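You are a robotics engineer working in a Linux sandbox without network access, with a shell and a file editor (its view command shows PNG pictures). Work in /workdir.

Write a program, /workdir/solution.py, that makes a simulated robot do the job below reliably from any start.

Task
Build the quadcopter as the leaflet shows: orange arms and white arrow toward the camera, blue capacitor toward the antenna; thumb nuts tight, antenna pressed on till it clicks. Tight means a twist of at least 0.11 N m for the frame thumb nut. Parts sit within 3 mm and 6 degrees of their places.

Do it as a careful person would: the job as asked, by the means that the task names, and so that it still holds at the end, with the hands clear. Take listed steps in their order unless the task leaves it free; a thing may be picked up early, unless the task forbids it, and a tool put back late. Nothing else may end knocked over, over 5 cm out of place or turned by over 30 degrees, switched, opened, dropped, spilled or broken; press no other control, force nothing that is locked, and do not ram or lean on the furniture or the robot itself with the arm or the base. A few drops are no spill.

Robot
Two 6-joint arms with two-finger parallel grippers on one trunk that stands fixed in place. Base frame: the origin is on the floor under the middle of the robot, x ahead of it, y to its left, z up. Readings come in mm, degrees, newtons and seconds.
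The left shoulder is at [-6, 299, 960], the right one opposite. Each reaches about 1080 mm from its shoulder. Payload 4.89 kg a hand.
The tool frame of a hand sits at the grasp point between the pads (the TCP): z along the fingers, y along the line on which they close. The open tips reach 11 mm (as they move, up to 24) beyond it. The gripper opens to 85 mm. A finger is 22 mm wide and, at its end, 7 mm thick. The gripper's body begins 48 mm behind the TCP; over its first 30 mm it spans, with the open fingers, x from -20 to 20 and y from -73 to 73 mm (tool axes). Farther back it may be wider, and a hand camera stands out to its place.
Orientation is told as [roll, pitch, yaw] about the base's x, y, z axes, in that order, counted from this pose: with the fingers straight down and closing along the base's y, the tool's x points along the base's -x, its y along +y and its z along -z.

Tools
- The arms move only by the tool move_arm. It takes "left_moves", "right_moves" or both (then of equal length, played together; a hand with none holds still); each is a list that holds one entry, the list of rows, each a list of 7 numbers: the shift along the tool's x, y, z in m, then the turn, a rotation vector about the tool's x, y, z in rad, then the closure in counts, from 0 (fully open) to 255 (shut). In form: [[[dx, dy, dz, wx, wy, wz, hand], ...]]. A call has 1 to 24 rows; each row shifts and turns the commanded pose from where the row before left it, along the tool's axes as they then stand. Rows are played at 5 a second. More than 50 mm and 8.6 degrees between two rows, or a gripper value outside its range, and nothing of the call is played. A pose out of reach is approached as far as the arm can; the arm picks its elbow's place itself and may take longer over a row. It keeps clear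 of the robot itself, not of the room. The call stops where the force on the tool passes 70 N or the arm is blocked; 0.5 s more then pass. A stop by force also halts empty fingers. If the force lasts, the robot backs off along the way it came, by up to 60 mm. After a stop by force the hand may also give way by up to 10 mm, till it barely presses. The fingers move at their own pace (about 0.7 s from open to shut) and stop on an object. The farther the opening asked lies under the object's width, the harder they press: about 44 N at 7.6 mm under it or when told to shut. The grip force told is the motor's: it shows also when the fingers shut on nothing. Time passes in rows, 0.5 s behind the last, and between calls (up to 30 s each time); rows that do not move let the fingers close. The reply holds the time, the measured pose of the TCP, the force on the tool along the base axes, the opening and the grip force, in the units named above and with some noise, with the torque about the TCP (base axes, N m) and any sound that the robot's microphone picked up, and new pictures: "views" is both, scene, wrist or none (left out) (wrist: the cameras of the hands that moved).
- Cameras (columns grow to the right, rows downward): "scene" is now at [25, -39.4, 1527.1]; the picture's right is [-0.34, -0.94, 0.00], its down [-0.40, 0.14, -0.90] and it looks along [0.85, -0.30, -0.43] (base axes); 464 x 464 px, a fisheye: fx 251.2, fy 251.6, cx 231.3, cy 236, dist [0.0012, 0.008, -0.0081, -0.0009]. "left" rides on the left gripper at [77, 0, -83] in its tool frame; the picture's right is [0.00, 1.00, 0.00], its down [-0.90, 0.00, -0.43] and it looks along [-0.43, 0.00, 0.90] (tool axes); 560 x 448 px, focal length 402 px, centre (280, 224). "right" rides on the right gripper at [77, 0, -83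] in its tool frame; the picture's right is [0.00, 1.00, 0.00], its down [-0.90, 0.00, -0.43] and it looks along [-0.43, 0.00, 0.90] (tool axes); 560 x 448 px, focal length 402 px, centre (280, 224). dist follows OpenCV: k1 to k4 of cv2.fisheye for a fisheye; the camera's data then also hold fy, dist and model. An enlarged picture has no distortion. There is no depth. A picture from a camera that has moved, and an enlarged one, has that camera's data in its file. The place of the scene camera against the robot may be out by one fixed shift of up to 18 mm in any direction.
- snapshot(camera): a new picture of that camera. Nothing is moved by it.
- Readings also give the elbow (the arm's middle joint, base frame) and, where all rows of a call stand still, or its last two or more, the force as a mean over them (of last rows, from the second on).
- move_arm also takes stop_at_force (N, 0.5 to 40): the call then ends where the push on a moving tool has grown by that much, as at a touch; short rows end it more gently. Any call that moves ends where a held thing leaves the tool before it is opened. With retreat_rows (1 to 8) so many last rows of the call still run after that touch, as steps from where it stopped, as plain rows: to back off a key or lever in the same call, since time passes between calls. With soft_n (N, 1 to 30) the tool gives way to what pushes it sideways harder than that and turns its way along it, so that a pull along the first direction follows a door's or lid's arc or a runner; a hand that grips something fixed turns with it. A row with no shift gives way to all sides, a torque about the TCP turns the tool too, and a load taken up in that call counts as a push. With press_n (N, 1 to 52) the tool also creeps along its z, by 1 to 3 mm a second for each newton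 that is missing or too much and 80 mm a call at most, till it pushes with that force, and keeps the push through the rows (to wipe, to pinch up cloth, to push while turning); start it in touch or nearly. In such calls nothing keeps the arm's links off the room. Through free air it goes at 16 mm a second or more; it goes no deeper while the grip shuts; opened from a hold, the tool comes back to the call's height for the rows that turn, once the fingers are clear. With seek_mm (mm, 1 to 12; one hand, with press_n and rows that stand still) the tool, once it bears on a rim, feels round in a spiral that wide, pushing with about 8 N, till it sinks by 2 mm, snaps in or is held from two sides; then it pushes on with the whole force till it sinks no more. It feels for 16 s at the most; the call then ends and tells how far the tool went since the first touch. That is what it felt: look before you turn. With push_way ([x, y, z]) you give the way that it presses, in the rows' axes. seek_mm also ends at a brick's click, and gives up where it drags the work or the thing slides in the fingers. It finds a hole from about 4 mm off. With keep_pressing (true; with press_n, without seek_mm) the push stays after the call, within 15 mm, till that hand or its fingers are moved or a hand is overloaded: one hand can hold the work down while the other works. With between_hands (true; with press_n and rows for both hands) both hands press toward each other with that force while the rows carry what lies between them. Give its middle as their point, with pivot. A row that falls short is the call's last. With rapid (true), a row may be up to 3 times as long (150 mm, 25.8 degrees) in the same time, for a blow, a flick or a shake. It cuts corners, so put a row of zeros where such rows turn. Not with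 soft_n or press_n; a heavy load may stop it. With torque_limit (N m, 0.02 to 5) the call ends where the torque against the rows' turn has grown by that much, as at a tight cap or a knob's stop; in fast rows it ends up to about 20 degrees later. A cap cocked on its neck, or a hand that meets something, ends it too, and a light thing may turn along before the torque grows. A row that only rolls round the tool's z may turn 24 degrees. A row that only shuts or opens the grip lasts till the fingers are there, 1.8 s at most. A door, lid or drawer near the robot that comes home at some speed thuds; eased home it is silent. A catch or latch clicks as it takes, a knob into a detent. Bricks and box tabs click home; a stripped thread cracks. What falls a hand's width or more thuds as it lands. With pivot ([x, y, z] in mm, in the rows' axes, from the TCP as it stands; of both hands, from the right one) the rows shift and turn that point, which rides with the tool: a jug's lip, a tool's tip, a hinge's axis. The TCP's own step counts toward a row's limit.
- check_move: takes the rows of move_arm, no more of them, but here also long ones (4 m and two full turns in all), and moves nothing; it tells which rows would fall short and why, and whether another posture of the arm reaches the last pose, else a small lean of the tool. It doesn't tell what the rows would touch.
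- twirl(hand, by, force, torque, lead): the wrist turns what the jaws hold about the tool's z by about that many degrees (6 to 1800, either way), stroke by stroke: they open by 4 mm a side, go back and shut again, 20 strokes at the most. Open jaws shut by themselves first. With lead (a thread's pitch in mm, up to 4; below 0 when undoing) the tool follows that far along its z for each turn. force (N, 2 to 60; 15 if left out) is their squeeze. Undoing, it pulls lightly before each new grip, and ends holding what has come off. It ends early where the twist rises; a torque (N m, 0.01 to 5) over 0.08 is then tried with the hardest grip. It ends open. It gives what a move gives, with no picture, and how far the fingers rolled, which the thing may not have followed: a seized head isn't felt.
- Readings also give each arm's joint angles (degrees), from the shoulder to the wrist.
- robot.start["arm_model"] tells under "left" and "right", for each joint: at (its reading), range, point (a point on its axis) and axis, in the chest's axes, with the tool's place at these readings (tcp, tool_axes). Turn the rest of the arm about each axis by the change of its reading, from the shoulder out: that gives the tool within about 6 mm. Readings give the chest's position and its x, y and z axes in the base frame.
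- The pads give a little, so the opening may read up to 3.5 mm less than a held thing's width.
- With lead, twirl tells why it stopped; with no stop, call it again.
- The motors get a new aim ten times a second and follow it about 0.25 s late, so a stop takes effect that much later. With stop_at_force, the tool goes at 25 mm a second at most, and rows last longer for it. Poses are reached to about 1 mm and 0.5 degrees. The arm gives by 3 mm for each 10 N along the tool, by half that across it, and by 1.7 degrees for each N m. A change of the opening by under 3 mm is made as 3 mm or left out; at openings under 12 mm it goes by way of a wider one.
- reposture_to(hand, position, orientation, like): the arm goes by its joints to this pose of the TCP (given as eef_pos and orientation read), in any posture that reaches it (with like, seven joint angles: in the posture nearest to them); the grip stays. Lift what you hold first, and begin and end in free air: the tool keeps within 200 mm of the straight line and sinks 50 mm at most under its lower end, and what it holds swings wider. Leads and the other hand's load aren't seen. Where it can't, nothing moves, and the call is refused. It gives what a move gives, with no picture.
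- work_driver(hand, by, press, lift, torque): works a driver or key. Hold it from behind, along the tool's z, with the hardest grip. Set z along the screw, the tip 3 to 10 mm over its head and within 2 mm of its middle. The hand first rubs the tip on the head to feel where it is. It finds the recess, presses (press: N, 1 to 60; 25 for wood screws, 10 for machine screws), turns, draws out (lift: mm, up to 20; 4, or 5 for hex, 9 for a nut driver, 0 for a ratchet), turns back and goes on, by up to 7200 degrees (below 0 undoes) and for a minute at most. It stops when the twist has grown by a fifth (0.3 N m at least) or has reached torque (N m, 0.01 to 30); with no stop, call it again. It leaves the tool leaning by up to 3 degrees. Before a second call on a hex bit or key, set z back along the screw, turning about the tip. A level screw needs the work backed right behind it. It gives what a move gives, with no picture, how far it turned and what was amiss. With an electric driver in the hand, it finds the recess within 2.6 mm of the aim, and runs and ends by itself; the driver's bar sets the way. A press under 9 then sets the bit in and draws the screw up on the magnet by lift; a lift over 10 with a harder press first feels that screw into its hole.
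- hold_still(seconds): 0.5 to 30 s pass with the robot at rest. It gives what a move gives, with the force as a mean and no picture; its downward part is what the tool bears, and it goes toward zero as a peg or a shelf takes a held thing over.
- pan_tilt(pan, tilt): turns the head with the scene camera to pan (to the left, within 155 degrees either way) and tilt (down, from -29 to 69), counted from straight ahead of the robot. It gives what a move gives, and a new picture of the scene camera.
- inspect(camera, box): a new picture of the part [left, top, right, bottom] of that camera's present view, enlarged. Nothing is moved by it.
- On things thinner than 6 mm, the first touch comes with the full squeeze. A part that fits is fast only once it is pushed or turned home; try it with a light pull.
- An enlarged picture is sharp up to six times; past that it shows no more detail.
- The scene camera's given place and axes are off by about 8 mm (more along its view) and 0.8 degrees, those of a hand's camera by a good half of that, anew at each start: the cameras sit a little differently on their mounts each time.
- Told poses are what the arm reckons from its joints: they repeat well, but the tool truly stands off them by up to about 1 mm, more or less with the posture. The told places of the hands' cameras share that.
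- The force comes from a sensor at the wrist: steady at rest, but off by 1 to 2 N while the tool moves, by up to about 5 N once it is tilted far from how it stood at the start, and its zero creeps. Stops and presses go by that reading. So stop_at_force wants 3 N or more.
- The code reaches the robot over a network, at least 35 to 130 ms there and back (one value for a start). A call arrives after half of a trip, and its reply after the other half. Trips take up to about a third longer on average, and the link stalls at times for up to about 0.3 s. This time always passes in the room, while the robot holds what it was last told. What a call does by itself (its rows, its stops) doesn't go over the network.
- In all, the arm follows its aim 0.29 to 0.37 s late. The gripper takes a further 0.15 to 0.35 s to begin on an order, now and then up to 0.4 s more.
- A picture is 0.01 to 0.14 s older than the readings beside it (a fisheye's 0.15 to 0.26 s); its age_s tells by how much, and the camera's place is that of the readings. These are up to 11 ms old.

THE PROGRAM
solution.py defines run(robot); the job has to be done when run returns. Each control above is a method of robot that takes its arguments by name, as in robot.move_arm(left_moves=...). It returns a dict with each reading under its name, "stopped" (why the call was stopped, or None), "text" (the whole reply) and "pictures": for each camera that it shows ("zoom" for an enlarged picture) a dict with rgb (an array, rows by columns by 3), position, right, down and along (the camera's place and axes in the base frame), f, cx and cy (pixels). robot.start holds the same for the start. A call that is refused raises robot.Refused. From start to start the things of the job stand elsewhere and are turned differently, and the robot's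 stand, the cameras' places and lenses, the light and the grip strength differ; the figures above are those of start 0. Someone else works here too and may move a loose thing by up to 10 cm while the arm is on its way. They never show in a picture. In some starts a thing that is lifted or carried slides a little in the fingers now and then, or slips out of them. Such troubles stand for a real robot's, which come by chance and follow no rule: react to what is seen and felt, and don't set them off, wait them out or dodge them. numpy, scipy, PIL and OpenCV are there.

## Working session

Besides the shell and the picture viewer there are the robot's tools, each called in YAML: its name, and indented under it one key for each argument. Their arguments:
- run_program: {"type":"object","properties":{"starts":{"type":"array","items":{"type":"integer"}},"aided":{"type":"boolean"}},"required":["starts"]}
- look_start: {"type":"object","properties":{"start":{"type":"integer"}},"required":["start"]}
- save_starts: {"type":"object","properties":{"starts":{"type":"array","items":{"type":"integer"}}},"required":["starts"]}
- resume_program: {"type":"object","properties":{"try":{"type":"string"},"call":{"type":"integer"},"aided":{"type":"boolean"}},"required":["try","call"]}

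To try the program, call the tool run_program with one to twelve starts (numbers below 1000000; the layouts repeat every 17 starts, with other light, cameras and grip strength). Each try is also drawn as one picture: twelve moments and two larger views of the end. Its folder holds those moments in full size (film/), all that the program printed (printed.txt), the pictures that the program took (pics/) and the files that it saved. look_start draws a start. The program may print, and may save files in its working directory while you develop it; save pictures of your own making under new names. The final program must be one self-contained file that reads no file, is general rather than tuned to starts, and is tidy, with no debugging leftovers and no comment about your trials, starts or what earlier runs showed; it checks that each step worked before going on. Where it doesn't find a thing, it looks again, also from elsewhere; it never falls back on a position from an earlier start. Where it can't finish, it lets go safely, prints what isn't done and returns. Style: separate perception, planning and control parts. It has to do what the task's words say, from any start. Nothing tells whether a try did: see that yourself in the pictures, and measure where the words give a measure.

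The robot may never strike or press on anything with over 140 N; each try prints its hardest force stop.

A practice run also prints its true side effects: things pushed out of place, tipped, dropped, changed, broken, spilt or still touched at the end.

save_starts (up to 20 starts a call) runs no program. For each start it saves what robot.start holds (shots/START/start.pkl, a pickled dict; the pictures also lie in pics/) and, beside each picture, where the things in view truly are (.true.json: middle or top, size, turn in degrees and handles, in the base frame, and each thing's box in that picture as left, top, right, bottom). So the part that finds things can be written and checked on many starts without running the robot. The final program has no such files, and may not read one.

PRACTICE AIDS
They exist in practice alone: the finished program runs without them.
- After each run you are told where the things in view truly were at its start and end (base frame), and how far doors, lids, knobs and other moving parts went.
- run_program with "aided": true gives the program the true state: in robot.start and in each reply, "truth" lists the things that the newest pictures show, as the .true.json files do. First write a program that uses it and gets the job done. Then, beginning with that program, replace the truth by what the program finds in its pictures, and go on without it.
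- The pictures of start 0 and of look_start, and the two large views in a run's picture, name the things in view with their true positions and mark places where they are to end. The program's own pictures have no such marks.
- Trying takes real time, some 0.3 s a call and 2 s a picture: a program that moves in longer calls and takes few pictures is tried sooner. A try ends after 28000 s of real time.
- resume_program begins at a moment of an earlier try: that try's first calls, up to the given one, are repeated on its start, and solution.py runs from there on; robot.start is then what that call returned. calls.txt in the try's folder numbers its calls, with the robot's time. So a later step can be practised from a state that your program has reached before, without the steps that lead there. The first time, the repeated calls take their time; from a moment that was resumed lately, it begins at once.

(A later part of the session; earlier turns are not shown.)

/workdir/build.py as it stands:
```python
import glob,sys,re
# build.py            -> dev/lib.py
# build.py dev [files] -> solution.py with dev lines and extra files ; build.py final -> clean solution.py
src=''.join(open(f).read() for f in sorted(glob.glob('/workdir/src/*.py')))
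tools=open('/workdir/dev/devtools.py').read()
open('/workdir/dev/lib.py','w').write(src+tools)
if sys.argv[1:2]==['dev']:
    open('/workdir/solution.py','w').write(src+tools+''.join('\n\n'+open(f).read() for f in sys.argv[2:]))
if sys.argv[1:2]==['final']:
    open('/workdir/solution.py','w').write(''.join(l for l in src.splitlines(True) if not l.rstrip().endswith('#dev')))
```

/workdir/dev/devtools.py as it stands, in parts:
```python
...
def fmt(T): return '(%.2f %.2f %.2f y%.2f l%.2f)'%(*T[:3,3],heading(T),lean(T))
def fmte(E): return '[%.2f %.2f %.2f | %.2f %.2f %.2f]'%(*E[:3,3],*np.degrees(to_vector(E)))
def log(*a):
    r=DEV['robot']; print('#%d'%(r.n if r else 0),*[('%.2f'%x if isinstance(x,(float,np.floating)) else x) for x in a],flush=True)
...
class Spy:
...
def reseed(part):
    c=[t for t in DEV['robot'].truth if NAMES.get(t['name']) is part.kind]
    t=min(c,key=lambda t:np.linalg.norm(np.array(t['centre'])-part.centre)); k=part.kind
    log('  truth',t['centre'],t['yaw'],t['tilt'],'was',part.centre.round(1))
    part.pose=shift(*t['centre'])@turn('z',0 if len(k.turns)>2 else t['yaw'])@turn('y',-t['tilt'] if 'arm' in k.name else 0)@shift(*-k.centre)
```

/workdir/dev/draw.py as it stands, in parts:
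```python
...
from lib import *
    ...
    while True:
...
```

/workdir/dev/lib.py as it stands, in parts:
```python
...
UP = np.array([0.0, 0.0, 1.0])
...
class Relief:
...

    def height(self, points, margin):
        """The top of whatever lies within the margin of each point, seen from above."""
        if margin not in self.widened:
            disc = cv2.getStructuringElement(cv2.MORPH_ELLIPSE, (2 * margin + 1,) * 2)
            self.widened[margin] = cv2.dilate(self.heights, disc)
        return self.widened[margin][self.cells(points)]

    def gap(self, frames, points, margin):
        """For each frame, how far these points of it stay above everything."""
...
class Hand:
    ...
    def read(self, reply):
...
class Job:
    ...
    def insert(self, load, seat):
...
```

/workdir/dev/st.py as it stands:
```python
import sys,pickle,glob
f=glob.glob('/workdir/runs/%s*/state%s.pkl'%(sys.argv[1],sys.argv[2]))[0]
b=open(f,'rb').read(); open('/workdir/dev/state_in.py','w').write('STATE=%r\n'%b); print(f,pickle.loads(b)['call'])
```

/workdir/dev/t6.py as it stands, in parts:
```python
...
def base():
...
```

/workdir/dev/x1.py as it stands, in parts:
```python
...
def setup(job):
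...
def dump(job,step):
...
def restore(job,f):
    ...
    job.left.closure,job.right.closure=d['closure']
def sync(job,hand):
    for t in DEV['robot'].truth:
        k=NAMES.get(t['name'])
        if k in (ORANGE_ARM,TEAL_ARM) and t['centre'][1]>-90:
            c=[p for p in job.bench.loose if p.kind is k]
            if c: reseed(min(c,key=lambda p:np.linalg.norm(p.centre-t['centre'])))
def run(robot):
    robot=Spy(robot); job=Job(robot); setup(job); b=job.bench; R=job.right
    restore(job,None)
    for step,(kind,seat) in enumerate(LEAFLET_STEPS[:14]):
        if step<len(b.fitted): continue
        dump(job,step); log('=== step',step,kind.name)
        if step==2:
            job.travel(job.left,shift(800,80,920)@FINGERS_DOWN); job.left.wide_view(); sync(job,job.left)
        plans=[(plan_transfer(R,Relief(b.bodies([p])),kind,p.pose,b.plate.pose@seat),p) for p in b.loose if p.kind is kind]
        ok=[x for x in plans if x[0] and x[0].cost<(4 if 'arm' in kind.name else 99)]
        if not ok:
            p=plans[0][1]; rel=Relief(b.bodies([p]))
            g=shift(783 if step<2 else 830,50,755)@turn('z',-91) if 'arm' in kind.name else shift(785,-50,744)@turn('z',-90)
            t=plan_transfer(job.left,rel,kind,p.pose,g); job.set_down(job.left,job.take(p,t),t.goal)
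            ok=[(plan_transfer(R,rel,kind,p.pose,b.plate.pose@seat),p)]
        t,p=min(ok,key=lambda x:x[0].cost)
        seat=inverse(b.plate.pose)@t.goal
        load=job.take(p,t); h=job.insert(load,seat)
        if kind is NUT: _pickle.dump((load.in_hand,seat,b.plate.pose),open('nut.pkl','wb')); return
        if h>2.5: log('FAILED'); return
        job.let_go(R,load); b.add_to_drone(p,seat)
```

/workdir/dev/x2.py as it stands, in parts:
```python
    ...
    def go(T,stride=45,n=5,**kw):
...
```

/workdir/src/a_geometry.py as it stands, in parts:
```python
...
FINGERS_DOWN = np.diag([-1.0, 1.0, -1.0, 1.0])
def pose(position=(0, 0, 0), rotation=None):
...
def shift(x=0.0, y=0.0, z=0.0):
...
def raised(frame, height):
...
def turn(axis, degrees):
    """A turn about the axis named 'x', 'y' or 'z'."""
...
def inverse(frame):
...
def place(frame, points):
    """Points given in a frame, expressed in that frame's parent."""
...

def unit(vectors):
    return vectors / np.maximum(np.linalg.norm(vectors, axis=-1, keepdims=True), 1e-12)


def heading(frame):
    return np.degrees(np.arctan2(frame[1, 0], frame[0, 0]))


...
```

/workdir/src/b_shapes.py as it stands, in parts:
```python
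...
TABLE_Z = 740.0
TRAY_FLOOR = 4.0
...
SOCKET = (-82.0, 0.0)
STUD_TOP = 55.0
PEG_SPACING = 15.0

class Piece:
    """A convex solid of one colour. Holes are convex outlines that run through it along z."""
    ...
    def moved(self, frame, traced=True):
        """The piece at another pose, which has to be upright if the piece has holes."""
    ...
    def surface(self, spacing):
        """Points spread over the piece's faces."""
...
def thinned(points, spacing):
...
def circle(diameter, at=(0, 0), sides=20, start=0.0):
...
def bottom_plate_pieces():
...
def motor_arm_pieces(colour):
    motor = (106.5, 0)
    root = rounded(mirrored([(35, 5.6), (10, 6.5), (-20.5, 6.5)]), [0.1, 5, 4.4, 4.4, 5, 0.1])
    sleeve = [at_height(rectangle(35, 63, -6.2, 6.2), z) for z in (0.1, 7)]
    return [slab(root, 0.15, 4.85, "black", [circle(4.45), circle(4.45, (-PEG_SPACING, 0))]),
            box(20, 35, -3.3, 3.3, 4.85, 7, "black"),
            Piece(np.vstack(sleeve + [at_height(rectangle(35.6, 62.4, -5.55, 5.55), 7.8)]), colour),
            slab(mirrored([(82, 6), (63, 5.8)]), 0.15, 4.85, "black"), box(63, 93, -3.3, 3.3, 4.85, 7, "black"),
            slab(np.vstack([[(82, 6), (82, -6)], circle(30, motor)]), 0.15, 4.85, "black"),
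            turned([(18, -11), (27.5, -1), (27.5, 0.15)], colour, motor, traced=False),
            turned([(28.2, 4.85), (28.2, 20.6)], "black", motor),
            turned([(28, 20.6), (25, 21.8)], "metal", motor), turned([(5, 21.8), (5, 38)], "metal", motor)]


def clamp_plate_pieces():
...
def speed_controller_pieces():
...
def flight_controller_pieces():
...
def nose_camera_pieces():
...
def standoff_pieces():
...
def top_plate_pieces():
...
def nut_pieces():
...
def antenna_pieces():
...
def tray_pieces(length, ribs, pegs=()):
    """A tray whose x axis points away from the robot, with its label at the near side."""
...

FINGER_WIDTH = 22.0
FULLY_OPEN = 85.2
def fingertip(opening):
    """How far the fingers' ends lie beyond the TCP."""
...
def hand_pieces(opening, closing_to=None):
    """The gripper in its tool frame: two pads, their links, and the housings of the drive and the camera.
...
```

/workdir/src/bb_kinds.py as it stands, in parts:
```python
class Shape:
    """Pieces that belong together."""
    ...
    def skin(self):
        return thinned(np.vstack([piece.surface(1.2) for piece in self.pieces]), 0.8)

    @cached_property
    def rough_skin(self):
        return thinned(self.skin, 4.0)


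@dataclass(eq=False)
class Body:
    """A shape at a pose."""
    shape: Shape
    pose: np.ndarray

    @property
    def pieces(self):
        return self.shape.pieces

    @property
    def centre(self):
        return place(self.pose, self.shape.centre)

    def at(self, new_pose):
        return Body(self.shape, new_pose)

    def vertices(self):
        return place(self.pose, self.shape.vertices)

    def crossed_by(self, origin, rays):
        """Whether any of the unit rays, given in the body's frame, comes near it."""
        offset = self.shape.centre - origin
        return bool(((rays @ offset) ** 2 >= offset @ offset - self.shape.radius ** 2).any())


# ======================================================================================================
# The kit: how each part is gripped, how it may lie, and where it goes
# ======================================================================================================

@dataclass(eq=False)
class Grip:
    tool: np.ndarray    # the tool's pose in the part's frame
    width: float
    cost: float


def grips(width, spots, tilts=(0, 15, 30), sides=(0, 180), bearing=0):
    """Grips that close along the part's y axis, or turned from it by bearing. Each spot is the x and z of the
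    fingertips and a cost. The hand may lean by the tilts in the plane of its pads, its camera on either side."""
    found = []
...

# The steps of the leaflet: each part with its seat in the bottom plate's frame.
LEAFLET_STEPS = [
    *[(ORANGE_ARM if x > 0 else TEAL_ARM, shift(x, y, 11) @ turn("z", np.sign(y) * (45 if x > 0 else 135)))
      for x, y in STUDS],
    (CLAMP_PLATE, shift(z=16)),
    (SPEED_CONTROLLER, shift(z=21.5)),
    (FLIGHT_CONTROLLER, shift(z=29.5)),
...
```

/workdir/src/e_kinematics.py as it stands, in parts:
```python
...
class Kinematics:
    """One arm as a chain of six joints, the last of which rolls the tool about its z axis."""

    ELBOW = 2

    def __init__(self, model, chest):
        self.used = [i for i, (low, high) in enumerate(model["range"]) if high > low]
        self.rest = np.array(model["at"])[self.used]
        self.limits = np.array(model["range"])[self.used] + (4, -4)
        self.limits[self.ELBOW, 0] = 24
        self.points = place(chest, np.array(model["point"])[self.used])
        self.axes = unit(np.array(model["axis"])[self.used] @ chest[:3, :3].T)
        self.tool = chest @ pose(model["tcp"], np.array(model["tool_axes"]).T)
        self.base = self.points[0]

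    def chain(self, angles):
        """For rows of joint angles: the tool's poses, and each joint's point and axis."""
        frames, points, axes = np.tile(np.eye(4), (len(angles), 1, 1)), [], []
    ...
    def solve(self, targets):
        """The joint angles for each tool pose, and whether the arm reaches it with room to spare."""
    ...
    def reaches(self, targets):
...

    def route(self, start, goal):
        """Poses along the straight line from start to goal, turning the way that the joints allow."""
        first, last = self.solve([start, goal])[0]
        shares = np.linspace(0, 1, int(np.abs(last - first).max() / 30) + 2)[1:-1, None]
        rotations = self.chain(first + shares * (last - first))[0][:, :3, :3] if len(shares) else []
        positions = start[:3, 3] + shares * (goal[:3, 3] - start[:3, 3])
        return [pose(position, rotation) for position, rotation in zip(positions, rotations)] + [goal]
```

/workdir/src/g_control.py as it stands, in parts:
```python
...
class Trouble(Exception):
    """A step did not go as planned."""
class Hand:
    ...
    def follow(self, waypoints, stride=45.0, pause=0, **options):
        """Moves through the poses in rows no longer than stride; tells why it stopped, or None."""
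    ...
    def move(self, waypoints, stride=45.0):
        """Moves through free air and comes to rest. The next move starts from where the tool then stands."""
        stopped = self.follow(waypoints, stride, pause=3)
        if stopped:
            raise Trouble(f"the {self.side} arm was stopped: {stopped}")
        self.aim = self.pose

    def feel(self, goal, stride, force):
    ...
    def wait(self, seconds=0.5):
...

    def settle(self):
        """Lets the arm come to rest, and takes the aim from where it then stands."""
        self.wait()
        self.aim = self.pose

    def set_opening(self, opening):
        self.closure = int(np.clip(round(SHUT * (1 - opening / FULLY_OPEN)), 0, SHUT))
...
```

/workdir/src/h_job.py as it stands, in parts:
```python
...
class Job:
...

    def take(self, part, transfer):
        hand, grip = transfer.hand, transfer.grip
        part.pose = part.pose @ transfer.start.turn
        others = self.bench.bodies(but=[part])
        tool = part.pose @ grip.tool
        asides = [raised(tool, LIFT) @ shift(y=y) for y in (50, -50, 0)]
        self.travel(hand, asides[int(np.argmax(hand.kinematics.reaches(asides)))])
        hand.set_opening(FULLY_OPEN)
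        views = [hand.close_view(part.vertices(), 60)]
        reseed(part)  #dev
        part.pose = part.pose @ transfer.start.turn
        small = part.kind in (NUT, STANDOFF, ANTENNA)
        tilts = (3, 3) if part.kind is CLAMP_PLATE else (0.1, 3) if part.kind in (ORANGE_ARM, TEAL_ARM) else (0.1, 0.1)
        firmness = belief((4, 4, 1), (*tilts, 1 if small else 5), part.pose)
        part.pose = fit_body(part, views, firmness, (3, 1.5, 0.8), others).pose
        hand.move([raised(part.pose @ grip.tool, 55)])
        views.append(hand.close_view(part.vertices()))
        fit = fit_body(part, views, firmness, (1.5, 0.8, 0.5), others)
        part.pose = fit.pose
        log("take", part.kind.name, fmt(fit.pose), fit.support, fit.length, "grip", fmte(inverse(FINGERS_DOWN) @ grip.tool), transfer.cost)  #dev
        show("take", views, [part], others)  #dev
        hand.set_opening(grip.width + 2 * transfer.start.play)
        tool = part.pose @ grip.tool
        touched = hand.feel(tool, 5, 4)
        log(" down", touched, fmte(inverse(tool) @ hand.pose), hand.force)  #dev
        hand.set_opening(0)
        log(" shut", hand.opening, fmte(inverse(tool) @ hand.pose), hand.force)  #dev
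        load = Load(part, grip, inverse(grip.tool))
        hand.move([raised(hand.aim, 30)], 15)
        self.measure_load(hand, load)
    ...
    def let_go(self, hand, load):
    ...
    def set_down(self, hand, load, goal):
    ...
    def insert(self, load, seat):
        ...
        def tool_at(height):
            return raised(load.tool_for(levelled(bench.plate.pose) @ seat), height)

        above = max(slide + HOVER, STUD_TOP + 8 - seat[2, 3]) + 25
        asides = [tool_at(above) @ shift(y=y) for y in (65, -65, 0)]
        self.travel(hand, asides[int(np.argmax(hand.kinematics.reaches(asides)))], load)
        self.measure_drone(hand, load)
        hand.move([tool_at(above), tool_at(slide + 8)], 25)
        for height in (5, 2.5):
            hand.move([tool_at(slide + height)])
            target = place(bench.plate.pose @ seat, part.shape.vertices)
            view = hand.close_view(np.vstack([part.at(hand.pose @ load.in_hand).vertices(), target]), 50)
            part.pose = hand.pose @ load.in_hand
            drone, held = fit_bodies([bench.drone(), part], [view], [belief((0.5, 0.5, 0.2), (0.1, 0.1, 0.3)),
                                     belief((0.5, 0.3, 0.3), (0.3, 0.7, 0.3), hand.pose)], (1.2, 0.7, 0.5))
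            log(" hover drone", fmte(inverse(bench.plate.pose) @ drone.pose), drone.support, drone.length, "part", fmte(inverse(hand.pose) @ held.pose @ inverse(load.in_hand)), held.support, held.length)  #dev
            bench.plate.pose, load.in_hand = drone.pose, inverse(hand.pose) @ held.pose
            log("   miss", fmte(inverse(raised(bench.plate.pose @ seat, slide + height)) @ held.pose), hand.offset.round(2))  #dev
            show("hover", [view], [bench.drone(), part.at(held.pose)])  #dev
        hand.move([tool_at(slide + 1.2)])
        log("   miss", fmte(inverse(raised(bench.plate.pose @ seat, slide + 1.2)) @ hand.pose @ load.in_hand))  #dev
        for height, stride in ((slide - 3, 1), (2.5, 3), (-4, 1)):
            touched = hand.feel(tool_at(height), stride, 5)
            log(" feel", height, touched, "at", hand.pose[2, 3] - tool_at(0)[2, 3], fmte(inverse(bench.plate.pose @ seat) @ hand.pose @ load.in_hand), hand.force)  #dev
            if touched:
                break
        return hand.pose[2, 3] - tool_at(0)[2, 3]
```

```bash
cd /workdir && python3 - <<'E'
p='src/bb_kinds.py'; s=open(p).read()
s=s[:s.index('@dataclass(eq=False)\nclass Grip')]+'''@dataclass(eq=False)
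class Grip:
    tool: np.ndarray    # the tool's pose in the part's frame
    width: float
    cost: float
    fits: bool          # whether the part can be fitted with it, or only moved


def grips(width, spots, tilts=(0, 15, 30), sides=(0, 180), frame=np.eye(4), fits=True):
    """Grips that close along the y axis of a frame on the part. Each spot is the x and z of the fingertips and
    a cost. The hand may lean by the tilts in the plane of its pads, with its camera on either side."""
    found = []
    for (x, z, cost), side, tilt in itertools.product(spots, sides, sorted({*tilts, *(-t for t in tilts)})):
        tips = frame @ shift(x, 0, z + 6 * np.sin(np.radians(abs(tilt)))) @ turn("z", side)
        tool = tips @ turn("y", tilt) @ FINGERS_DOWN @ shift(z=-fingertip(width))
        found.append(Grip(tool, width, cost + abs(tilt) / 12 + (tilt < 0) * 0.3 + (side != 0) * 0.7, fits))
    return found


class Kind(Shape):
    """A kind of part. Turns are the moves that leave it looking and fitting the same; rests are the ways in
    which it can lie on a flat floor, the proper one first; slide is how far it goes down over its pins;
    perch is how high above the floor it may be expected, for parts that lie on ribs or on other parts."""

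    def __init__(self, name, pieces, key_colour, grip_list=(), slide=0.0, turns=(np.eye(4),), rests=(np.eye(4),),
                 perch=0.0):
        super().__init__(pieces)
        self.name, self.key_colour, self.grips, self.slide, self.perch = name, key_colour, grip_list, slide, perch
        self.turns = np.array(turns)
        self.rests = [raised(rest, -place(rest, self.vertices)[:, 2].min()) for rest in rests]
        self.round = len(turns) > 2


HALF_TURNS = [np.eye(4), turn("z", 180)]
ROUND = [turn("z", angle) for angle in range(0, 360, 15)]
SHALLOW, STEEP = (0, 10, 20, 30), (0, 15, 30, 45)
PLATE_DEPTHS = ((-3, 0), (-1, 0.6), (0.8, 2.5))


def motor_arm(colour):
    by_motor = [grips(28, [(0, 11, 3)], STEEP, [0], shift(*MOTOR) @ spin, fits=False) for spin in ROUND[::2]]
    by_bar = grips(12.4, [(49, -3, 0), (49, 0.8, 0.8)]) + grips(12, [(72, -2, 2.5), (24, 0.8, 2.5)])
    return Kind(f"{colour} motor arm", motor_arm_pieces(colour), colour, sum(by_motor, by_bar), slide=44,
                rests=[turn("y", -5.2)], perch=2)


BOTTOM_PLATE = Kind("bottom plate", bottom_plate_pieces(), "orange", grips(58, [(0, 4, 0), (0, 7, 1)], STEEP))
ORANGE_ARM, TEAL_ARM = motor_arm("orange"), motor_arm("teal")
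CLAMP_PLATE = Kind("clamp plate", clamp_plate_pieces(), "black",
                   grips(58, [(x, z, abs(x) / 12 + cost) for x in (0, 10, -10, 20, -20) for z, cost in PLATE_DEPTHS],
                         SHALLOW, [0]), slide=39, turns=HALF_TURNS, perch=9)
SPEED_CONTROLLER = Kind("speed controller", speed_controller_pieces(), "red",
                        grips(42, [(x, 1, abs(x) / 6) for x in (0, 7, -7)], SHALLOW), slide=18.5)
FLIGHT_CONTROLLER = Kind("flight controller", flight_controller_pieces(), "blue",
                         grips(39, [(x, 1, abs(x) / 6) for x in (0, 7, -7)], SHALLOW)
                         + grips(39, [(0, 1, 0.5), (0, 2.7, 1.5)], SHALLOW, frame=turn("z", 90)), slide=10.5)
NOSE_CAMERA = Kind("nose camera", nose_camera_pieces(), "crimson",
                   grips(32, [(-1.5, 6, 0), (-1.5, 11, 0.4), (3, 11, 1)], STEEP), slide=12)
STANDOFF = Kind("standoff", standoff_pieces(), "red",
                grips(10.5, [(0, 13, 0), (0, 19, 0.8)], STEEP, [0])
                + grips(10.5, [(3.3, 8, 1), (-3.3, 8, 1)], [45], [0], fits=False), slide=36.5,
                turns=ROUND + [shift(z=28) @ turn("x", 180) @ spin for spin in ROUND],
                rests=[np.eye(4), turn("y", 90)])
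TOP_PLATE = Kind("top plate", top_plate_pieces(), "grey",
                 grips(58, [(x, z, abs(x) / 15 + cost) for x in (0, 12, -12, 25, -25) for z, cost in PLATE_DEPTHS],
                       SHALLOW, [0]), slide=8.5, turns=HALF_TURNS, perch=9)
NUT = Kind("thumb nut", nut_pieces(), "gold",
           grips(17, [(0, 3, 0)], [0], [0]) + grips(17, [(0, 3, 0.1), (0, 7.5, 2)], STEEP, [0], fits=False),
           slide=6, turns=ROUND)
ANTENNA = Kind("antenna", antenna_pieces(), "red", grips(17.6, [(0, 53, 0)], STEEP, [0]), slide=8, turns=ROUND,
               rests=[np.eye(4), turn("y", 87.5)])

ARM_TRAY = Kind("arm tray", tray_pieces(270, [(x, -4.5, 14, 3.5, 15) for x in (-67.5, -17.5, 32.5, 82.5)]), "tray")
PLATE_TRAY = Kind("plate tray", tray_pieces(280, [(56, y, 17.5, 3.5, 13) for y in (14, -24.5)]
                                            + [(x, -106, 3.5, 20, 13) for x in (-30, 40)],
                                            [(-25.5, y) for y in (107.5, 61, 14.5, -31)]), "tray")
LEAFLET = Kind("leaflet", leaflet_pieces(), "white")

'''+s[s.index('# The steps of the leaflet'):]+'''FINISHED_DRONE = Shape(BOTTOM_PLATE.pieces + [p.moved(seat) for kind, seat in LEAFLET_STEPS for p in kind.pieces])
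'''
open(p,'w').write(s)

p='src/b_shapes.py'; s=open(p).read()
s=s.replace("STUD_TOP = 55.0\n","MOTOR = (106.5, 0.0)\nSTUD_TOP = 55.0\n").replace("    motor = (106.5, 0)\n","")
s=s.replace("circle(30, motor)","circle(30, MOTOR)").replace("colour, motor, traced","colour, MOTOR, traced").replace('"black", motor)','"black", MOTOR)').replace('"metal", motor)','"metal", MOTOR)')
s=s.replace('''FINGER_WIDTH = 22.0''','''def leaflet_pieces():
    """The standing leaflet, with its origin in the middle of its lower front edge."""
    return [Piece([(x, y, z) for y in (210, -210) for x, z in ((0, 0), (120, 265), (193, 0))], "white")]


FINGER_WIDTH = 22.0''')
s=s.replace('''        return thinned(np.vstack([piece.surface(1.2) for piece in self.pieces]), 0.8)
''','''        spacing = 1.2 if self.radius < 200 else 3.0
        return thinned(np.vstack([piece.surface(spacing) for piece in self.pieces]), 0.8)
''')
s=s.replace('''        return thinned(self.skin, 4.0)
''','''        return thinned(self.skin, 6.0)
''')
open(p,'w').write(s)
E
cat > src/d_bench.py <<'E'


@dataclass(eq=False)
class Part(Body):
    """A part of the kit. Its seat is its pose on the bottom plate, once it has been fitted."""
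    seat: np.ndarray = None

    @property
    def kind(self):
        return self.shape


class Bench:
    """What is known of the things on the bench."""

    def __init__(self):
        self.outline = None     # of the mat, as lines that have it on their negative side
        self.fixtures = []      # the trays and the leaflet
        self.loose = []
        self.fitted = []
        self.plate = None
        self.drone_shape = BOTTOM_PLATE

    def drone(self):
        return Body(self.drone_shape, self.plate.pose)

    def bodies(self, but=()):
        drone = [] if self.plate is None or self.plate in but else [self.drone()]
        return drone + [body for body in self.fixtures + self.loose if body not in but]

    def add_to_drone(self, part, seat):
        """From now on the part is seen as one with the bottom plate. Arms have too much play to steer by."""
        self.loose.remove(part)
        self.fitted.append(part)
        part.seat = seat
        steady = part.kind not in (ORANGE_ARM, TEAL_ARM)
        self.drone_shape = Shape(self.drone_shape.pieces + [piece.moved(seat, steady) for piece in part.pieces])

    def inset(self, points):
        """How far the points lie inside the mat's edge."""
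        return -(np.asarray(points)[..., :2] @ self.outline[:, :2].T + self.outline[:, 2]).max(-1)

    def floor(self, points):
        """The height of the mat, or of a tray's floor, under the points."""
        heights = np.full(np.shape(points)[:-1], TABLE_Z)
        for tray in (body for body in self.fixtures if body.shape is not LEAFLET):
            local = (np.asarray(points)[..., :2] - tray.pose[:2, 3]) @ tray.pose[:2, :2]
            heights = np.where((np.abs(local) < tray.shape.high[:2]).all(-1), TABLE_Z + TRAY_FLOOR, heights)
        return heights
E
cat > src/f_planning.py <<'E'


def place_all(frames, points):
    return points @ frames[:, :3, :3].transpose(0, 2, 1) + frames[:, None, :3, 3]


class Relief:
    """The heights of what stands on the bench, on a grid of 1 mm. Hands and parts come down from above."""

    CORNER = np.array([350.0, -1150.0])
    SIZE = np.array([1100, 1850])

    def __init__(self, bodies):
        self.heights = np.full(self.SIZE, TABLE_Z, np.float32)
        for body in bodies:
            points = place(body.pose, body.shape.skin)
            np.maximum.at(self.heights, self.cells(points), points[:, 2].astype(np.float32))
        self.widened = {}

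    def cells(self, points):
        cells = np.clip(np.rint(points[..., :2] - self.CORNER).astype(int), 0, self.SIZE - 1)
        return cells[..., 0], cells[..., 1]

    def height(self, points, margin):
        """The top of whatever lies within the margin of each point, seen from above."""
        if margin not in self.widened:
            brush = cv2.getStructuringElement(cv2.MORPH_ELLIPSE if margin < 7 else cv2.MORPH_RECT,
                                              (2 * margin + 1,) * 2)
            self.widened[margin] = cv2.dilate(self.heights, brush)
        return self.widened[margin][self.cells(points)]

    def gap(self, frames, points, margin):
        """For each frame, how far these points of it stay above everything."""
        world = place_all(frames, points)
        return (world[..., 2] - self.height(world, margin)).min(1)

    def room(self, points, above):
        """How far each point is, seen from above, from anything that is higher than that."""
        return cv2.distanceTransform(np.uint8(self.height_map(2) <= above), cv2.DIST_L2, 5)[self.cells(points)]

    def height_map(self, margin):
        self.height(np.zeros(2), margin)
        return self.widened[margin]


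@lru_cache(maxsize=None)
def hand_skin(width, play):
    """Points on the pads as they close on this width from play mm a side, and on the rest of the hand."""
    pieces = hand_pieces(min(width + 2 * play, FULLY_OPEN), width)
    return (thinned(np.vstack([piece.surface(3.0) for piece in pieces[:2]]), 2.5),
            thinned(np.vstack([piece.surface(12.0) for piece in pieces[2:]]), 12.0))


GRIP_PLAYS = {5.0: 0.0, 2.5: 1.0}     # how far the pads stand off a part before they close, and the cost of each
RELEASE_PLAY = 2.5
LIFT = 70.0
RELAY_COST = 2.0


def tool_costs(kinematics, relief, tools, width, play):
    """What it costs for the hand to come down to each of these poses; infinite where it cannot."""
    pads, rest = hand_skin(width, play)
    costs = np.full(len(tools), np.inf)
    free = np.flatnonzero((-tools[:, 2, 2] > np.cos(np.radians(55))) & kinematics.may_reach(tools))
    gaps = relief.gap(tools[free], pads, 2)
    free, gaps = free[gaps > 0.5], gaps[gaps > 0.5]
    if len(free):
        angles, reached = kinematics.solve(tools[free])
        reached &= kinematics.reaches(shift(z=LIFT) @ tools[free]) & (relief.gap(tools[free], rest, 9) > 2)
        strain = (angles[:, 5] / 170) ** 2 * 0.6 + np.maximum(40 - angles[:, kinematics.ELBOW], 0) / 25
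        squeeze = np.maximum(1.5 - gaps, 0) + 1.2 * (relief.gap(tools[free], pads, 4) < 0.5)
        costs[free] = np.where(reached, strain + squeeze, np.inf)
    return costs


class Stances:
    """For each of some poses of a part and each of some grips: the cheapest way for a hand to stand there,
    with the part's pose turned so that the grip applies, and the play of the pads."""

    def __init__(self, hand, relief, kind, poses, grip_list, plays):
        self.grips = grip_list
        turned_poses = np.reshape(poses, (-1, 1, 4, 4)) @ kind.turns
        costs = np.full((len(turned_poses), len(grip_list), len(kind.turns), len(plays)), np.inf)
        for width, (n, (play, extra)) in itertools.product({g.width for g in grip_list}, enumerate(plays.items())):
            chosen = [k for k, grip in enumerate(grip_list) if grip.width == width]
            tools = turned_poses[:, None] @ np.array([grip_list[k].tool for k in chosen])[:, None]
            flat = tool_costs(hand.kinematics, relief, tools.reshape(-1, 4, 4), width, play)
            costs[..., n][:, chosen] = flat.reshape(tools.shape[:3]) + extra
        costs = costs.reshape(*costs.shape[:2], len(kind.turns) * len(plays))
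        turn_index, play_index = np.divmod(costs.argmin(2), len(plays))
        self.costs = costs.min(2)
        self.poses = turned_poses[np.arange(len(turned_poses))[:, None], turn_index]
        self.plays = np.array(list(plays))[play_index]

    def cheapest_grips(self, count=10):
        totals = self.costs[0] + [grip.cost for grip in self.grips]
        return [self.grips[k] for k in np.argsort(totals)[:count] if np.isfinite(totals[k])]


@dataclass
class Transfer:
    """One hand brings a part from start to goal without letting go. The grip applies to both poses."""
    cost: float
    hand: object
    part: Part
    grip: Grip
    play: float
    start: np.ndarray
    goal: np.ndarray
    final: bool = False     # whether the goal is the part's seat


class Planner:
    """Plans the moves of one part, among the other things as they now lie."""

    def __init__(self, bench, part):
        self.bench, self.part, self.kind = bench, part, part.kind
        self.relief = Relief(bench.bodies(but=[part]))

    def taking(self, hand, poses, grip_list):
        return Stances(hand, self.relief, self.kind, poses, grip_list, GRIP_PLAYS)

    def leaving(self, hand, poses, grip_list):
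        return Stances(hand, self.relief, self.kind, poses, grip_list, {RELEASE_PLAY: 0.0})

    def transfer(self, hand, taking, leaving, extra=0.0):
        """The cheapest transfer to any of the poses of leaving, each of which may have an extra cost."""
        totals = taking.costs + leaving.costs + [grip.cost for grip in taking.grips] + np.reshape(extra, (-1, 1))
        if not np.isfinite(totals).any():
            return None
        i, k = np.unravel_index(totals.argmin(), totals.shape)
        return Transfer(totals[i, k], hand, self.part, taking.grips[k], taking.plays[0, k], taking.poses[0, k],
                        leaving.poses[i, k])

    def direct(self, hand, goal, grip_list):
        return self.transfer(hand, self.taking(hand, self.part.pose, grip_list), self.leaving(hand, goal, grip_list))

    def free_spots(self, hands):
        """Places where the part can stand on a flat floor, away from the drone and within easy reach of these
        hands, the best first. Each is a set of poses with different headings, with a cost."""
        others = self.bench.bodies(but=[self.part]) + [Body(FINISHED_DRONE, self.bench.plate.pose)]
        relief = Relief(others)
        grid = np.mgrid[500:1100:15, -800:400:15].reshape(2, -1).T.astype(float)
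        reach = np.max([np.linalg.norm(grid - hand.kinematics.base[:2], axis=1) for hand in hands], axis=0)
        room = np.minimum(relief.room(grid, TABLE_Z + TRAY_FLOOR + 1), self.bench.inset(grid) - 15)
        costs = (np.maximum(reach - 800, 0) / 60 + np.linalg.norm(grid - self.part.centre[:2], axis=1) / 400
                 + np.maximum(35 - room, 0) / 20)
        rest = shift(*-place(self.kind.rests[0], self.kind.centre)[:2]) @ self.kind.rests[0]
        headings = np.array(ROUND[:1] if self.kind.round else ROUND) @ rest
        for k in (k for k in np.argsort(costs) if room[k] > 10):
            floor = self.bench.floor(grid[k])
            poses = shift(*grid[k], floor) @ headings
            points = place_all(poses, self.kind.rough_skin)
            free = (relief.height(points, 6).max(1) < floor + 1) & (self.bench.inset(points).min(1) > 15)
            if free.any():
                yield poses[free], costs[k]

    def aside(self, hand, helpers=(), onward=lambda poses: 0.0):
        """The cheapest transfer to a free spot. Onward gives the cost of going on from poses there."""
        grip_list = self.taking(hand, self.part.pose, self.kind.grips).cheapest_grips()
        if not grip_list:
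            return None
        taking, found = self.taking(hand, self.part.pose, grip_list), []
        for poses, cost in itertools.islice(self.free_spots([hand, *helpers]), 60):
            found.append(self.transfer(hand, taking, self.leaving(hand, poses, grip_list), cost + onward(poses)))
            if sum(map(bool, found)) >= 8:
                break
        return cheapest(found)

    def toward(self, fitter, helper, goal):
        """The next transfer on the part's way to its seat: straight there, or to a spot where the fitting hand
        can get a better grip on it."""
        fitting = [grip for grip in self.kind.grips if grip.fits]
        direct = self.direct(fitter, goal, fitting)
        seat_grips = self.leaving(fitter, goal, fitting).cheapest_grips()
        if direct:
            direct.final = True
        if not seat_grips or direct and direct.cost < RELAY_COST + 1.5:
            return direct
        seating = self.leaving(fitter, goal, seat_grips).costs + [grip.cost for grip in seat_grips]

        def onward(poses):
            return (self.taking(fitter, poses, seat_grips).costs + seating).min(1) + RELAY_COST

        return cheapest([direct, self.aside(fitter, (), onward), self.aside(helper, [fitter], onward)])


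def cheapest(transfers):
    return min(filter(None, transfers), key=lambda transfer: transfer.cost, default=None)


def building_sites(bench, kinematics):
    """Poses for the bottom plate at which the whole drone has room and is in easy reach, the best first."""
    outline = thinned(FINISHED_DRONE.rough_skin * (1, 1, 0), 12.0)
    seats = np.array([seat[:3, 3] for _, seat in LEAFLET_STEPS])
    grid = np.mgrid[600:1000:10, -450:0:10].reshape(2, -1).T
    poses = np.array([bench.plate.pose] + [shift(x, y, TABLE_Z) @ spin for x, y in grid for spin in ROUND])
    reach = np.linalg.norm(place_all(poses, seats)[..., :2] - kinematics.base[:2], axis=2).max(1)
    points = place_all(poses, outline)
    room = np.minimum(Relief(bench.fixtures).room(points, TABLE_Z + 1), bench.inset(points)).min(1)
    blocked = Relief(bench.loose).room(points, TABLE_Z + 1).min(1)
    costs = np.maximum(reach - 740, 0) / 40 + np.maximum(30 - room, 0) / 6 + np.clip(25 - blocked, 0, 20) / 6
    costs += np.abs((heading_of(poses) - heading(bench.plate.pose) + 180) % 360 - 180) / 180
    costs[0] -= 1.0
    return [poses[k] for k in np.argsort(costs) if room[k] > 6]


def heading_of(frames):
    return np.degrees(np.arctan2(frames[..., 1, 0], frames[..., 0, 0]))
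E
python3 - <<'E'
p='/workdir/src/f_planning.py'; s=open(p).read()
s=s[:s.index('\n\ndef heading_of')].replace('heading_of','heading')
s=s.replace('''

def place_all(frames, points):
    return points @ frames[:, :3, :3].transpose(0, 2, 1) + frames[:, None, :3, 3]
''','',1)
s=s.replace('''    def height(self, points, margin):
        """The top of whatever lies within the margin of each point, seen from above."""
        if margin not in self.widened:
            brush = cv2.getStructuringElement(cv2.MORPH_ELLIPSE if margin < 7 else cv2.MORPH_RECT,
                                              (2 * margin + 1,) * 2)
            self.widened[margin] = cv2.dilate(self.heights, brush)
        return self.widened[margin][self.cells(points)]
''','''    def widened_by(self, margin):
        if margin not in self.widened:
            outline = cv2.MORPH_ELLIPSE if margin < 7 else cv2.MORPH_RECT
            self.widened[margin] = cv2.dilate(self.heights, cv2.getStructuringElement(outline, (2 * margin + 1,) * 2))
        return self.widened[margin]

    def height(self, points, margin):
        """The top of whatever lies within the margin of each point, seen from above."""
        return self.widened_by(margin)[self.cells(points)]
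''').replace('self.height_map(2)','self.widened_by(2)').replace('''
    def height_map(self, margin):
        self.height(np.zeros(2), margin)
        return self.widened[margin]
''','')
open(p,'w').write(s)
p='/workdir/src/a_geometry.py'; s=open(p).read()
s=s.replace('''def unit(''','''def place_all(frames, points):
    return points @ frames[:, :3, :3].transpose(0, 2, 1) + frames[:, None, :3, 3]


def unit(''').replace("np.arctan2(frame[1, 0], frame[0, 0])","np.arctan2(frame[..., 1, 0], frame[..., 0, 0])")
open(p,'w').write(s)
p='/workdir/src/e_kinematics.py'; s=open(p).read()
s=s.replace('''    def route(self''','''    def may_reach(self, targets):
        """A quick test that lets through all that the arm reaches: is the wrist near enough?"""
        return np.linalg.norm(place_all(targets, self.wrist[None])[:, 0] - self.base, axis=1) < self.span

    def route(self''').replace('''        self.base = self.points[0]
''','''        self.base = self.points[0]
        self.wrist = place(inverse(self.tool), self.points[4])
        self.span = np.linalg.norm(np.diff(self.points[:5], axis=0), axis=1).sum()
''')
open(p,'w').write(s)
E
python3 build.py; python3 - <<'E'
import sys; sys.path.insert(0,'/workdir/dev')
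from draw import *
st=pickle.load(open('/workdir/shots/0/start.pkl','rb'))
K=Kinematics(st['arm_model']['right'],pose(st['chest position'],np.array(st['chest axes']).T))
print(K.points.round(0),K.axes.round(2),K.wrist.round(0),K.span,place(inverse(K.tool),K.points).round(0))
E
```

```text
[[  60. -420.  960.]
 [ 111. -292.  960.]
 [  47. -407. 1385.]
 [ 386. -544. 1242.]
 [ 433. -426. 1242.]
 [ 526. -463. 1142.]] [[ 0.    0.    1.  ]
 [ 0.37  0.93  0.  ]
 [ 0.37  0.93  0.  ]
 [-0.37 -0.93  0.  ]
 [-0.93  0.37 -0.  ]
 [ 0.    0.   -1.  ]] [  93.   37. -242.] 1101.6758891474828 [[ 467.   42.   39.]
 [ 415.  170.   39.]
 [ 479.   55. -385.]
 [ 140.  -81. -242.]
 [  93.   37. -242.]
 [   0.   -0. -142.]]
```

```bash
cd /workdir && python3 - <<'E'
p='/workdir/src/e_kinematics.py'; s=open(p).read()
s=s.replace('''        self.wrist = place(inverse(self.tool), self.points[4])
        self.span = np.linalg.norm(np.diff(self.points[:5], axis=0), axis=1).sum()
''','''        self.wrist = place(inverse(self.tool), self.points[4:5]) * UP
''').replace("self.wrist[None])[:, 0] - self.base, axis=1) < self.span","self.wrist)[:, 0] - self.base, axis=1) < self.SPAN").replace("    ELBOW = 2\n","    ELBOW = 2\n    SPAN = 920.0    # from the base to the wrist's centre, at most\n")
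open(p,'w').write(s)

p='src/g_control.py'; s=open(p).read()
s=s.replace('''        """Moves through free air and comes to rest. The next move starts from where the tool then stands."""
        stopped = self.follow(waypoints, stride, pause=3)
        if stopped:
            raise Trouble(f"the {self.side} arm was stopped: {stopped}")
        self.aim = self.pose
''','''        """Moves through free air and comes to rest."""
        stopped = self.follow(waypoints, stride, pause=2)
        if stopped:
            raise Trouble(f"the {self.side} arm was stopped: {stopped}")

    def line_up(self, goal, point, tolerance=0.45):
        """Comes down to the goal again and again, each time aiming off by the last miss, till this point of the
        tool stands right above its place. The joints stick too much for small sideways steps."""
        for gain in (1.0, 0.8, 0.6, 0.6, 0.6):
            self.move([raised(goal, 2), goal])
            miss = (place(self.pose, point) - place(goal, point)) * (1, 1, 0)
            if np.linalg.norm(miss) < tolerance:
                break
            self.aim = shift(*gain * miss) @ self.aim
        log("   lined up", gain, miss.round(2))  #dev
''')
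s=s.replace('''    def settle(self):
        """Lets the arm come to rest, and takes the aim from where it then stands."""
        self.wait()
        self.aim = self.pose

''','')
open(p,'w').write(s)

p='src/h_job.py'; s=open(p).read()
s=s.replace("def take(self, part, transfer):\n        hand, grip = transfer.hand, transfer.grip\n        part.pose = part.pose @ transfer.start.turn","def take(self, transfer):\n        hand, grip, part = transfer.hand, transfer.grip, transfer.part\n        part.pose = transfer.start")
s=s.replace("        reseed(part)  #dev\n        part.pose = part.pose @ transfer.start.turn\n","        reseed(part)  #dev\n").replace("transfer.start.play","transfer.play")
s=s.replace("for height in (5, 2.5):","for height in (3,):")
s=s.replace("        hand.move([tool_at(slide + 1.2)])\n","        hand.line_up(tool_at(slide + 1.5), load.in_hand[:3, 3])\n").replace("slide + 1.2","slide + 1.5")
open(p,'w').write(s)
p='dev/devtools.py'; s=open(p).read()
s=s[:s.index("    part.pose=shift(*t['centre'])@turn('z',0 if")]+"    if np.linalg.norm(np.array(t['centre'])-part.centre)>5: log('MOVED!'); part.pose=shift(*t['centre'])@turn('z',heading(part.pose) if k.round else t['yaw'])@shift(*-k.centre)\n"
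open(p,'w').write(s)
p='dev/x1.py'; s=open(p).read()
s=s[:s.index('def sync')]+'''def run(robot):
    robot=Spy(robot); job=Job(robot); setup(job); b=job.bench; R=job.right
    b.outline=np.array([[-1,0,700],[1,0,-1400],[0,1,-280],[0,-1,-850.]]); b.fixtures.append(Body(LEAFLET,shift(1135,-231,740)@turn('z',9)@shift(-96.5)))
    restore(job,None)
    for step,(kind,seat) in enumerate(LEAFLET_STEPS[:14]):
        if step<len(b.fitted): continue
        dump(job,step); log('=== step',step,kind.name)
        while True:
            t0=_time.time()
            t=cheapest([Planner(b,p).toward(R,job.left,b.plate.pose@seat) for p in b.loose if p.kind is kind])
            log('plan',t.hand.side,t.final,t.cost,fmt(t.start),fmt(t.goal),_time.time()-t0)
            load=job.take(t)
            if t.final: break
            job.set_down(t.hand,load,t.goal)
        seat=inverse(b.plate.pose)@t.goal
        h=job.insert(load,seat)
        if kind is NUT: _pickle.dump((load.in_hand,seat,b.plate.pose),open('nut.pkl','wb')); return
        if h>2.5: log('FAILED'); return
        job.let_go(R,load); b.add_to_drone(t.part,seat)
'''
open(p,'w').write(s)
E
python3 dev/st.py 010 03;  python3 build.py dev dev/state_in.py dev/x1.py; tail -3 runs/010_start0/calls.txt
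cat > dev/t16.py <<'E'
from draw import *
exec(open('/workdir/dev/state_in.py').read()); exec(open('/workdir/dev/x1.py').read())
import pickle as _pickle
class Rb: start=pickle.load(open('/workdir/shots/0/start.pkl','rb'))
job=Job(Rb); setup(job); b=job.bench
b.outline=np.array([[-1,0,700],[1,0,-1400],[0,1,-280],[0,-1,-850.]]); b.fixtures.append(Body(LEAFLET,shift(1135,-231,740)@turn('z',9)@shift(-96.5)))
t0=time.time(); s=building_sites(b,job.right.kinematics); print(time.time()-t0,[fmt(x) for x in s[:3]])
restore(job,None)
for step,(kind,seat) in enumerate(LEAFLET_STEPS):
    if step<len(b.fitted): continue
    while True:
        t0=time.time()
        t=cheapest([Planner(b,p).toward(job.right,job.left,b.plate.pose@seat) for p in b.loose if p.kind is kind])
        print(kind.name,t.hand.side,t.final,round(t.cost,1),fmt(t.start),fmt(t.goal),fmte(inverse(FINGERS_DOWN)@t.grip.tool),t.play,round(time.time()-t0,1))
        t.part.pose=t.goal
        if t.final: break
    b.add_to_drone(t.part,inverse(b.plate.pose)@t.goal)
E
python3 dev/t16.py
```

```text
/workdir/runs/010_start0/state03.pkl 27
92 163.9 s move_arm
93 165.6 s move_arm
94 167.4 s move_arm
2.1764442920684814 ['(840.00 -290.00 740.00 y90.00 l0.00)', '(840.00 -280.00 740.00 y90.00 l0.00)', '(840.00 -270.00 740.00 y90.00 l0.00)']
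teal motor arm right False 7.6 (933.88 48.49 755.50 y-91.00 l0.00) (752.60 -127.30 742.12 y-15.00 l5.20) [-106.50 -6.18 -35.63 | -11.77 -11.77 -89.44] 5.0 1.0
teal motor arm right True 0.4 (752.60 -127.30 742.12 y-15.00 l5.20) (824.77 -302.03 751.37 y-135.18 l0.09) [-49.00 0.00 -21.58 | 0.00 0.00 0.00] 5.0 0.1
clamp plate right True 0.2 (781.00 -703.00 757.90 y33.00 l0.00) (845.88 -270.10 756.34 y89.82 l0.09) [0.00 0.00 -16.69 | 0.00 0.00 0.00] 5.0 0.3
speed controller right True 0.8 (885.00 -495.65 744.02 y-90.00 l0.00) (845.89 -270.10 761.84 y89.82 l0.09) [0.00 0.00 -23.31 | 0.00 0.00 0.00] 5.0 0.3
flight controller right True 4.8 (943.00 -493.00 743.99 y-90.00 l0.00) (845.90 -270.10 769.84 y89.82 l0.09) [0.00 -3.94 -26.11 | -7.85 7.85 89.75] 5.0 1.0
nose camera right True 2.9 (811.07 130.23 743.87 y-91.00 l0.00) (846.06 -208.10 751.35 y89.82 l0.09) [-9.12 0.00 -35.38 | 0.00 15.00 0.00] 5.0 0.4
standoff right True 1.3 (761.00 -511.00 744.00 y-15.00 l0.00) (824.98 -238.03 758.88 y-75.18 l0.09) [0.00 0.00 -37.59 | 0.00 0.00 0.00] 5.0 1.0
standoff right True 1.3 (736.00 -604.00 740.00 y-30.00 l0.00) (866.98 -238.16 758.81 y74.82 l0.09) [0.00 0.00 -37.59 | 0.00 0.00 0.00] 5.0 0.8
standoff right True 2.1 (860.00 -616.00 744.00 y-30.00 l0.00) (866.78 -302.16 758.81 y-75.18 l0.09) [0.00 0.00 -37.59 | 0.00 0.00 0.00] 5.0 0.6
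standoff right True 2.1 (802.00 -575.00 744.00 y-15.00 l0.00) (824.78 -302.03 758.87 y59.82 l0.09) [0.00 0.00 -43.59 | 0.00 0.00 0.00] 5.0 0.5
top plate right True 0.8 (866.00 -691.00 753.02 y-2.00 l0.00) (845.92 -270.10 786.84 y89.82 l0.09) [0.00 0.00 -18.69 | 0.00 0.00 0.00] 5.0 0.4
thumb nut right True 0.0 (791.00 -475.00 744.05 y0.00 l0.00) (825.03 -238.04 789.38 y-0.18 l0.09) [0.00 0.00 -27.52 | 0.00 0.00 0.00] 5.0 1.0
thumb nut right True 2.6 (897.00 -588.00 744.05 y-105.00 l0.00) (866.83 -302.17 789.31 y-0.18 l0.09) [0.00 0.00 -27.52 | 0.00 0.00 0.00] 2.5 1.0
thumb nut right False 7.4 (1038.00 -538.00 740.05 y-15.00 l0.00) (800.00 -545.00 744.02 y-15.00 l0.00) [12.26 0.00 -31.73 | 0.00 -30.00 0.00] 5.0 0.9
thumb nut right True 0.0 (800.00 -545.00 744.02 y-15.00 l0.00) (867.03 -238.17 789.31 y-0.18 l0.09) [0.00 0.00 -27.52 | 0.00 0.00 0.00] 5.0 0.2Traceback (most recent call last):
  File "/workdir/dev/t16.py", line 14, in <module>
    print(kind.name,t.hand.side,t.final,round(t.cost,1),fmt(t.start),fmt(t.goal),fmte(inverse(FINGERS_DOWN)@t.grip.tool),t.play,round(time.time()-t0,1))
                    ^^^^^^
AttributeError: 'NoneType' object has no attribute 'hand'
```

```bash
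cd /workdir && python3 - <<'E'
p='src/bb_kinds.py'; s=open(p).read()
s=s.replace("grips(17, [(0, 3, 0)], [0], [0]) + grips(17, [(0, 3, 0.1), (0, 7.5, 2)], STEEP, [0], fits=False),","""grips(17, [(0, 3, 0)], [0], [0])
           + grips(17, [(0, 3, 0.1), (5, 3, 0.8), (-5, 3, 0.8), (0, 7.5, 2)], STEEP, [0], fits=False),""")
s=s.replace("grips(10.5, [(0, 13, 0), (0, 19, 0.8)], STEEP, [0])","grips(10.5, [(0, 13, 0), (0, 19, 0.8), (5, 15, 1), (-5, 15, 1)], STEEP, [0])")
open(p,'w').write(s)
E
python3 build.py dev dev/state_in.py dev/x1.py; python3 dev/t16.py | tail -6
```

```text
thumb nut right True 2.6 (897.00 -588.00 744.05 y-105.00 l0.00) (866.83 -302.17 789.31 y-0.18 l0.09) [0.00 0.00 -27.52 | 0.00 0.00 0.00] 2.5 1.4
thumb nut right False 6.0 (985.00 -580.00 740.05 y0.00 l0.00) (800.00 -590.00 744.02 y-30.00 l0.00) [1.35 0.00 -28.24 | 0.00 -15.00 0.00] 5.0 1.3
thumb nut right True 0.0 (800.00 -590.00 744.02 y-30.00 l0.00) (867.03 -238.17 789.31 y-0.18 l0.09) [0.00 0.00 -27.52 | 0.00 0.00 0.00] 5.0 0.7
thumb nut right False 7.4 (1038.00 -538.00 740.05 y-15.00 l0.00) (800.00 -545.00 744.02 y-15.00 l0.00) [12.26 0.00 -31.73 | 0.00 -30.00 0.00] 5.0 0.9
thumb nut right True 0.0 (800.00 -545.00 744.02 y-15.00 l0.00) (824.83 -302.04 789.37 y-0.18 l0.09) [0.00 0.00 -27.52 | 0.00 0.00 0.00] 5.0 0.1
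antenna right True 2.9 (897.00 129.00 744.00 y30.00 l0.00) (845.62 -352.10 755.33 y-0.18 l0.09) [12.26 0.00 -77.23 | 0.00 -30.00 0.00] 5.0 0.5
```

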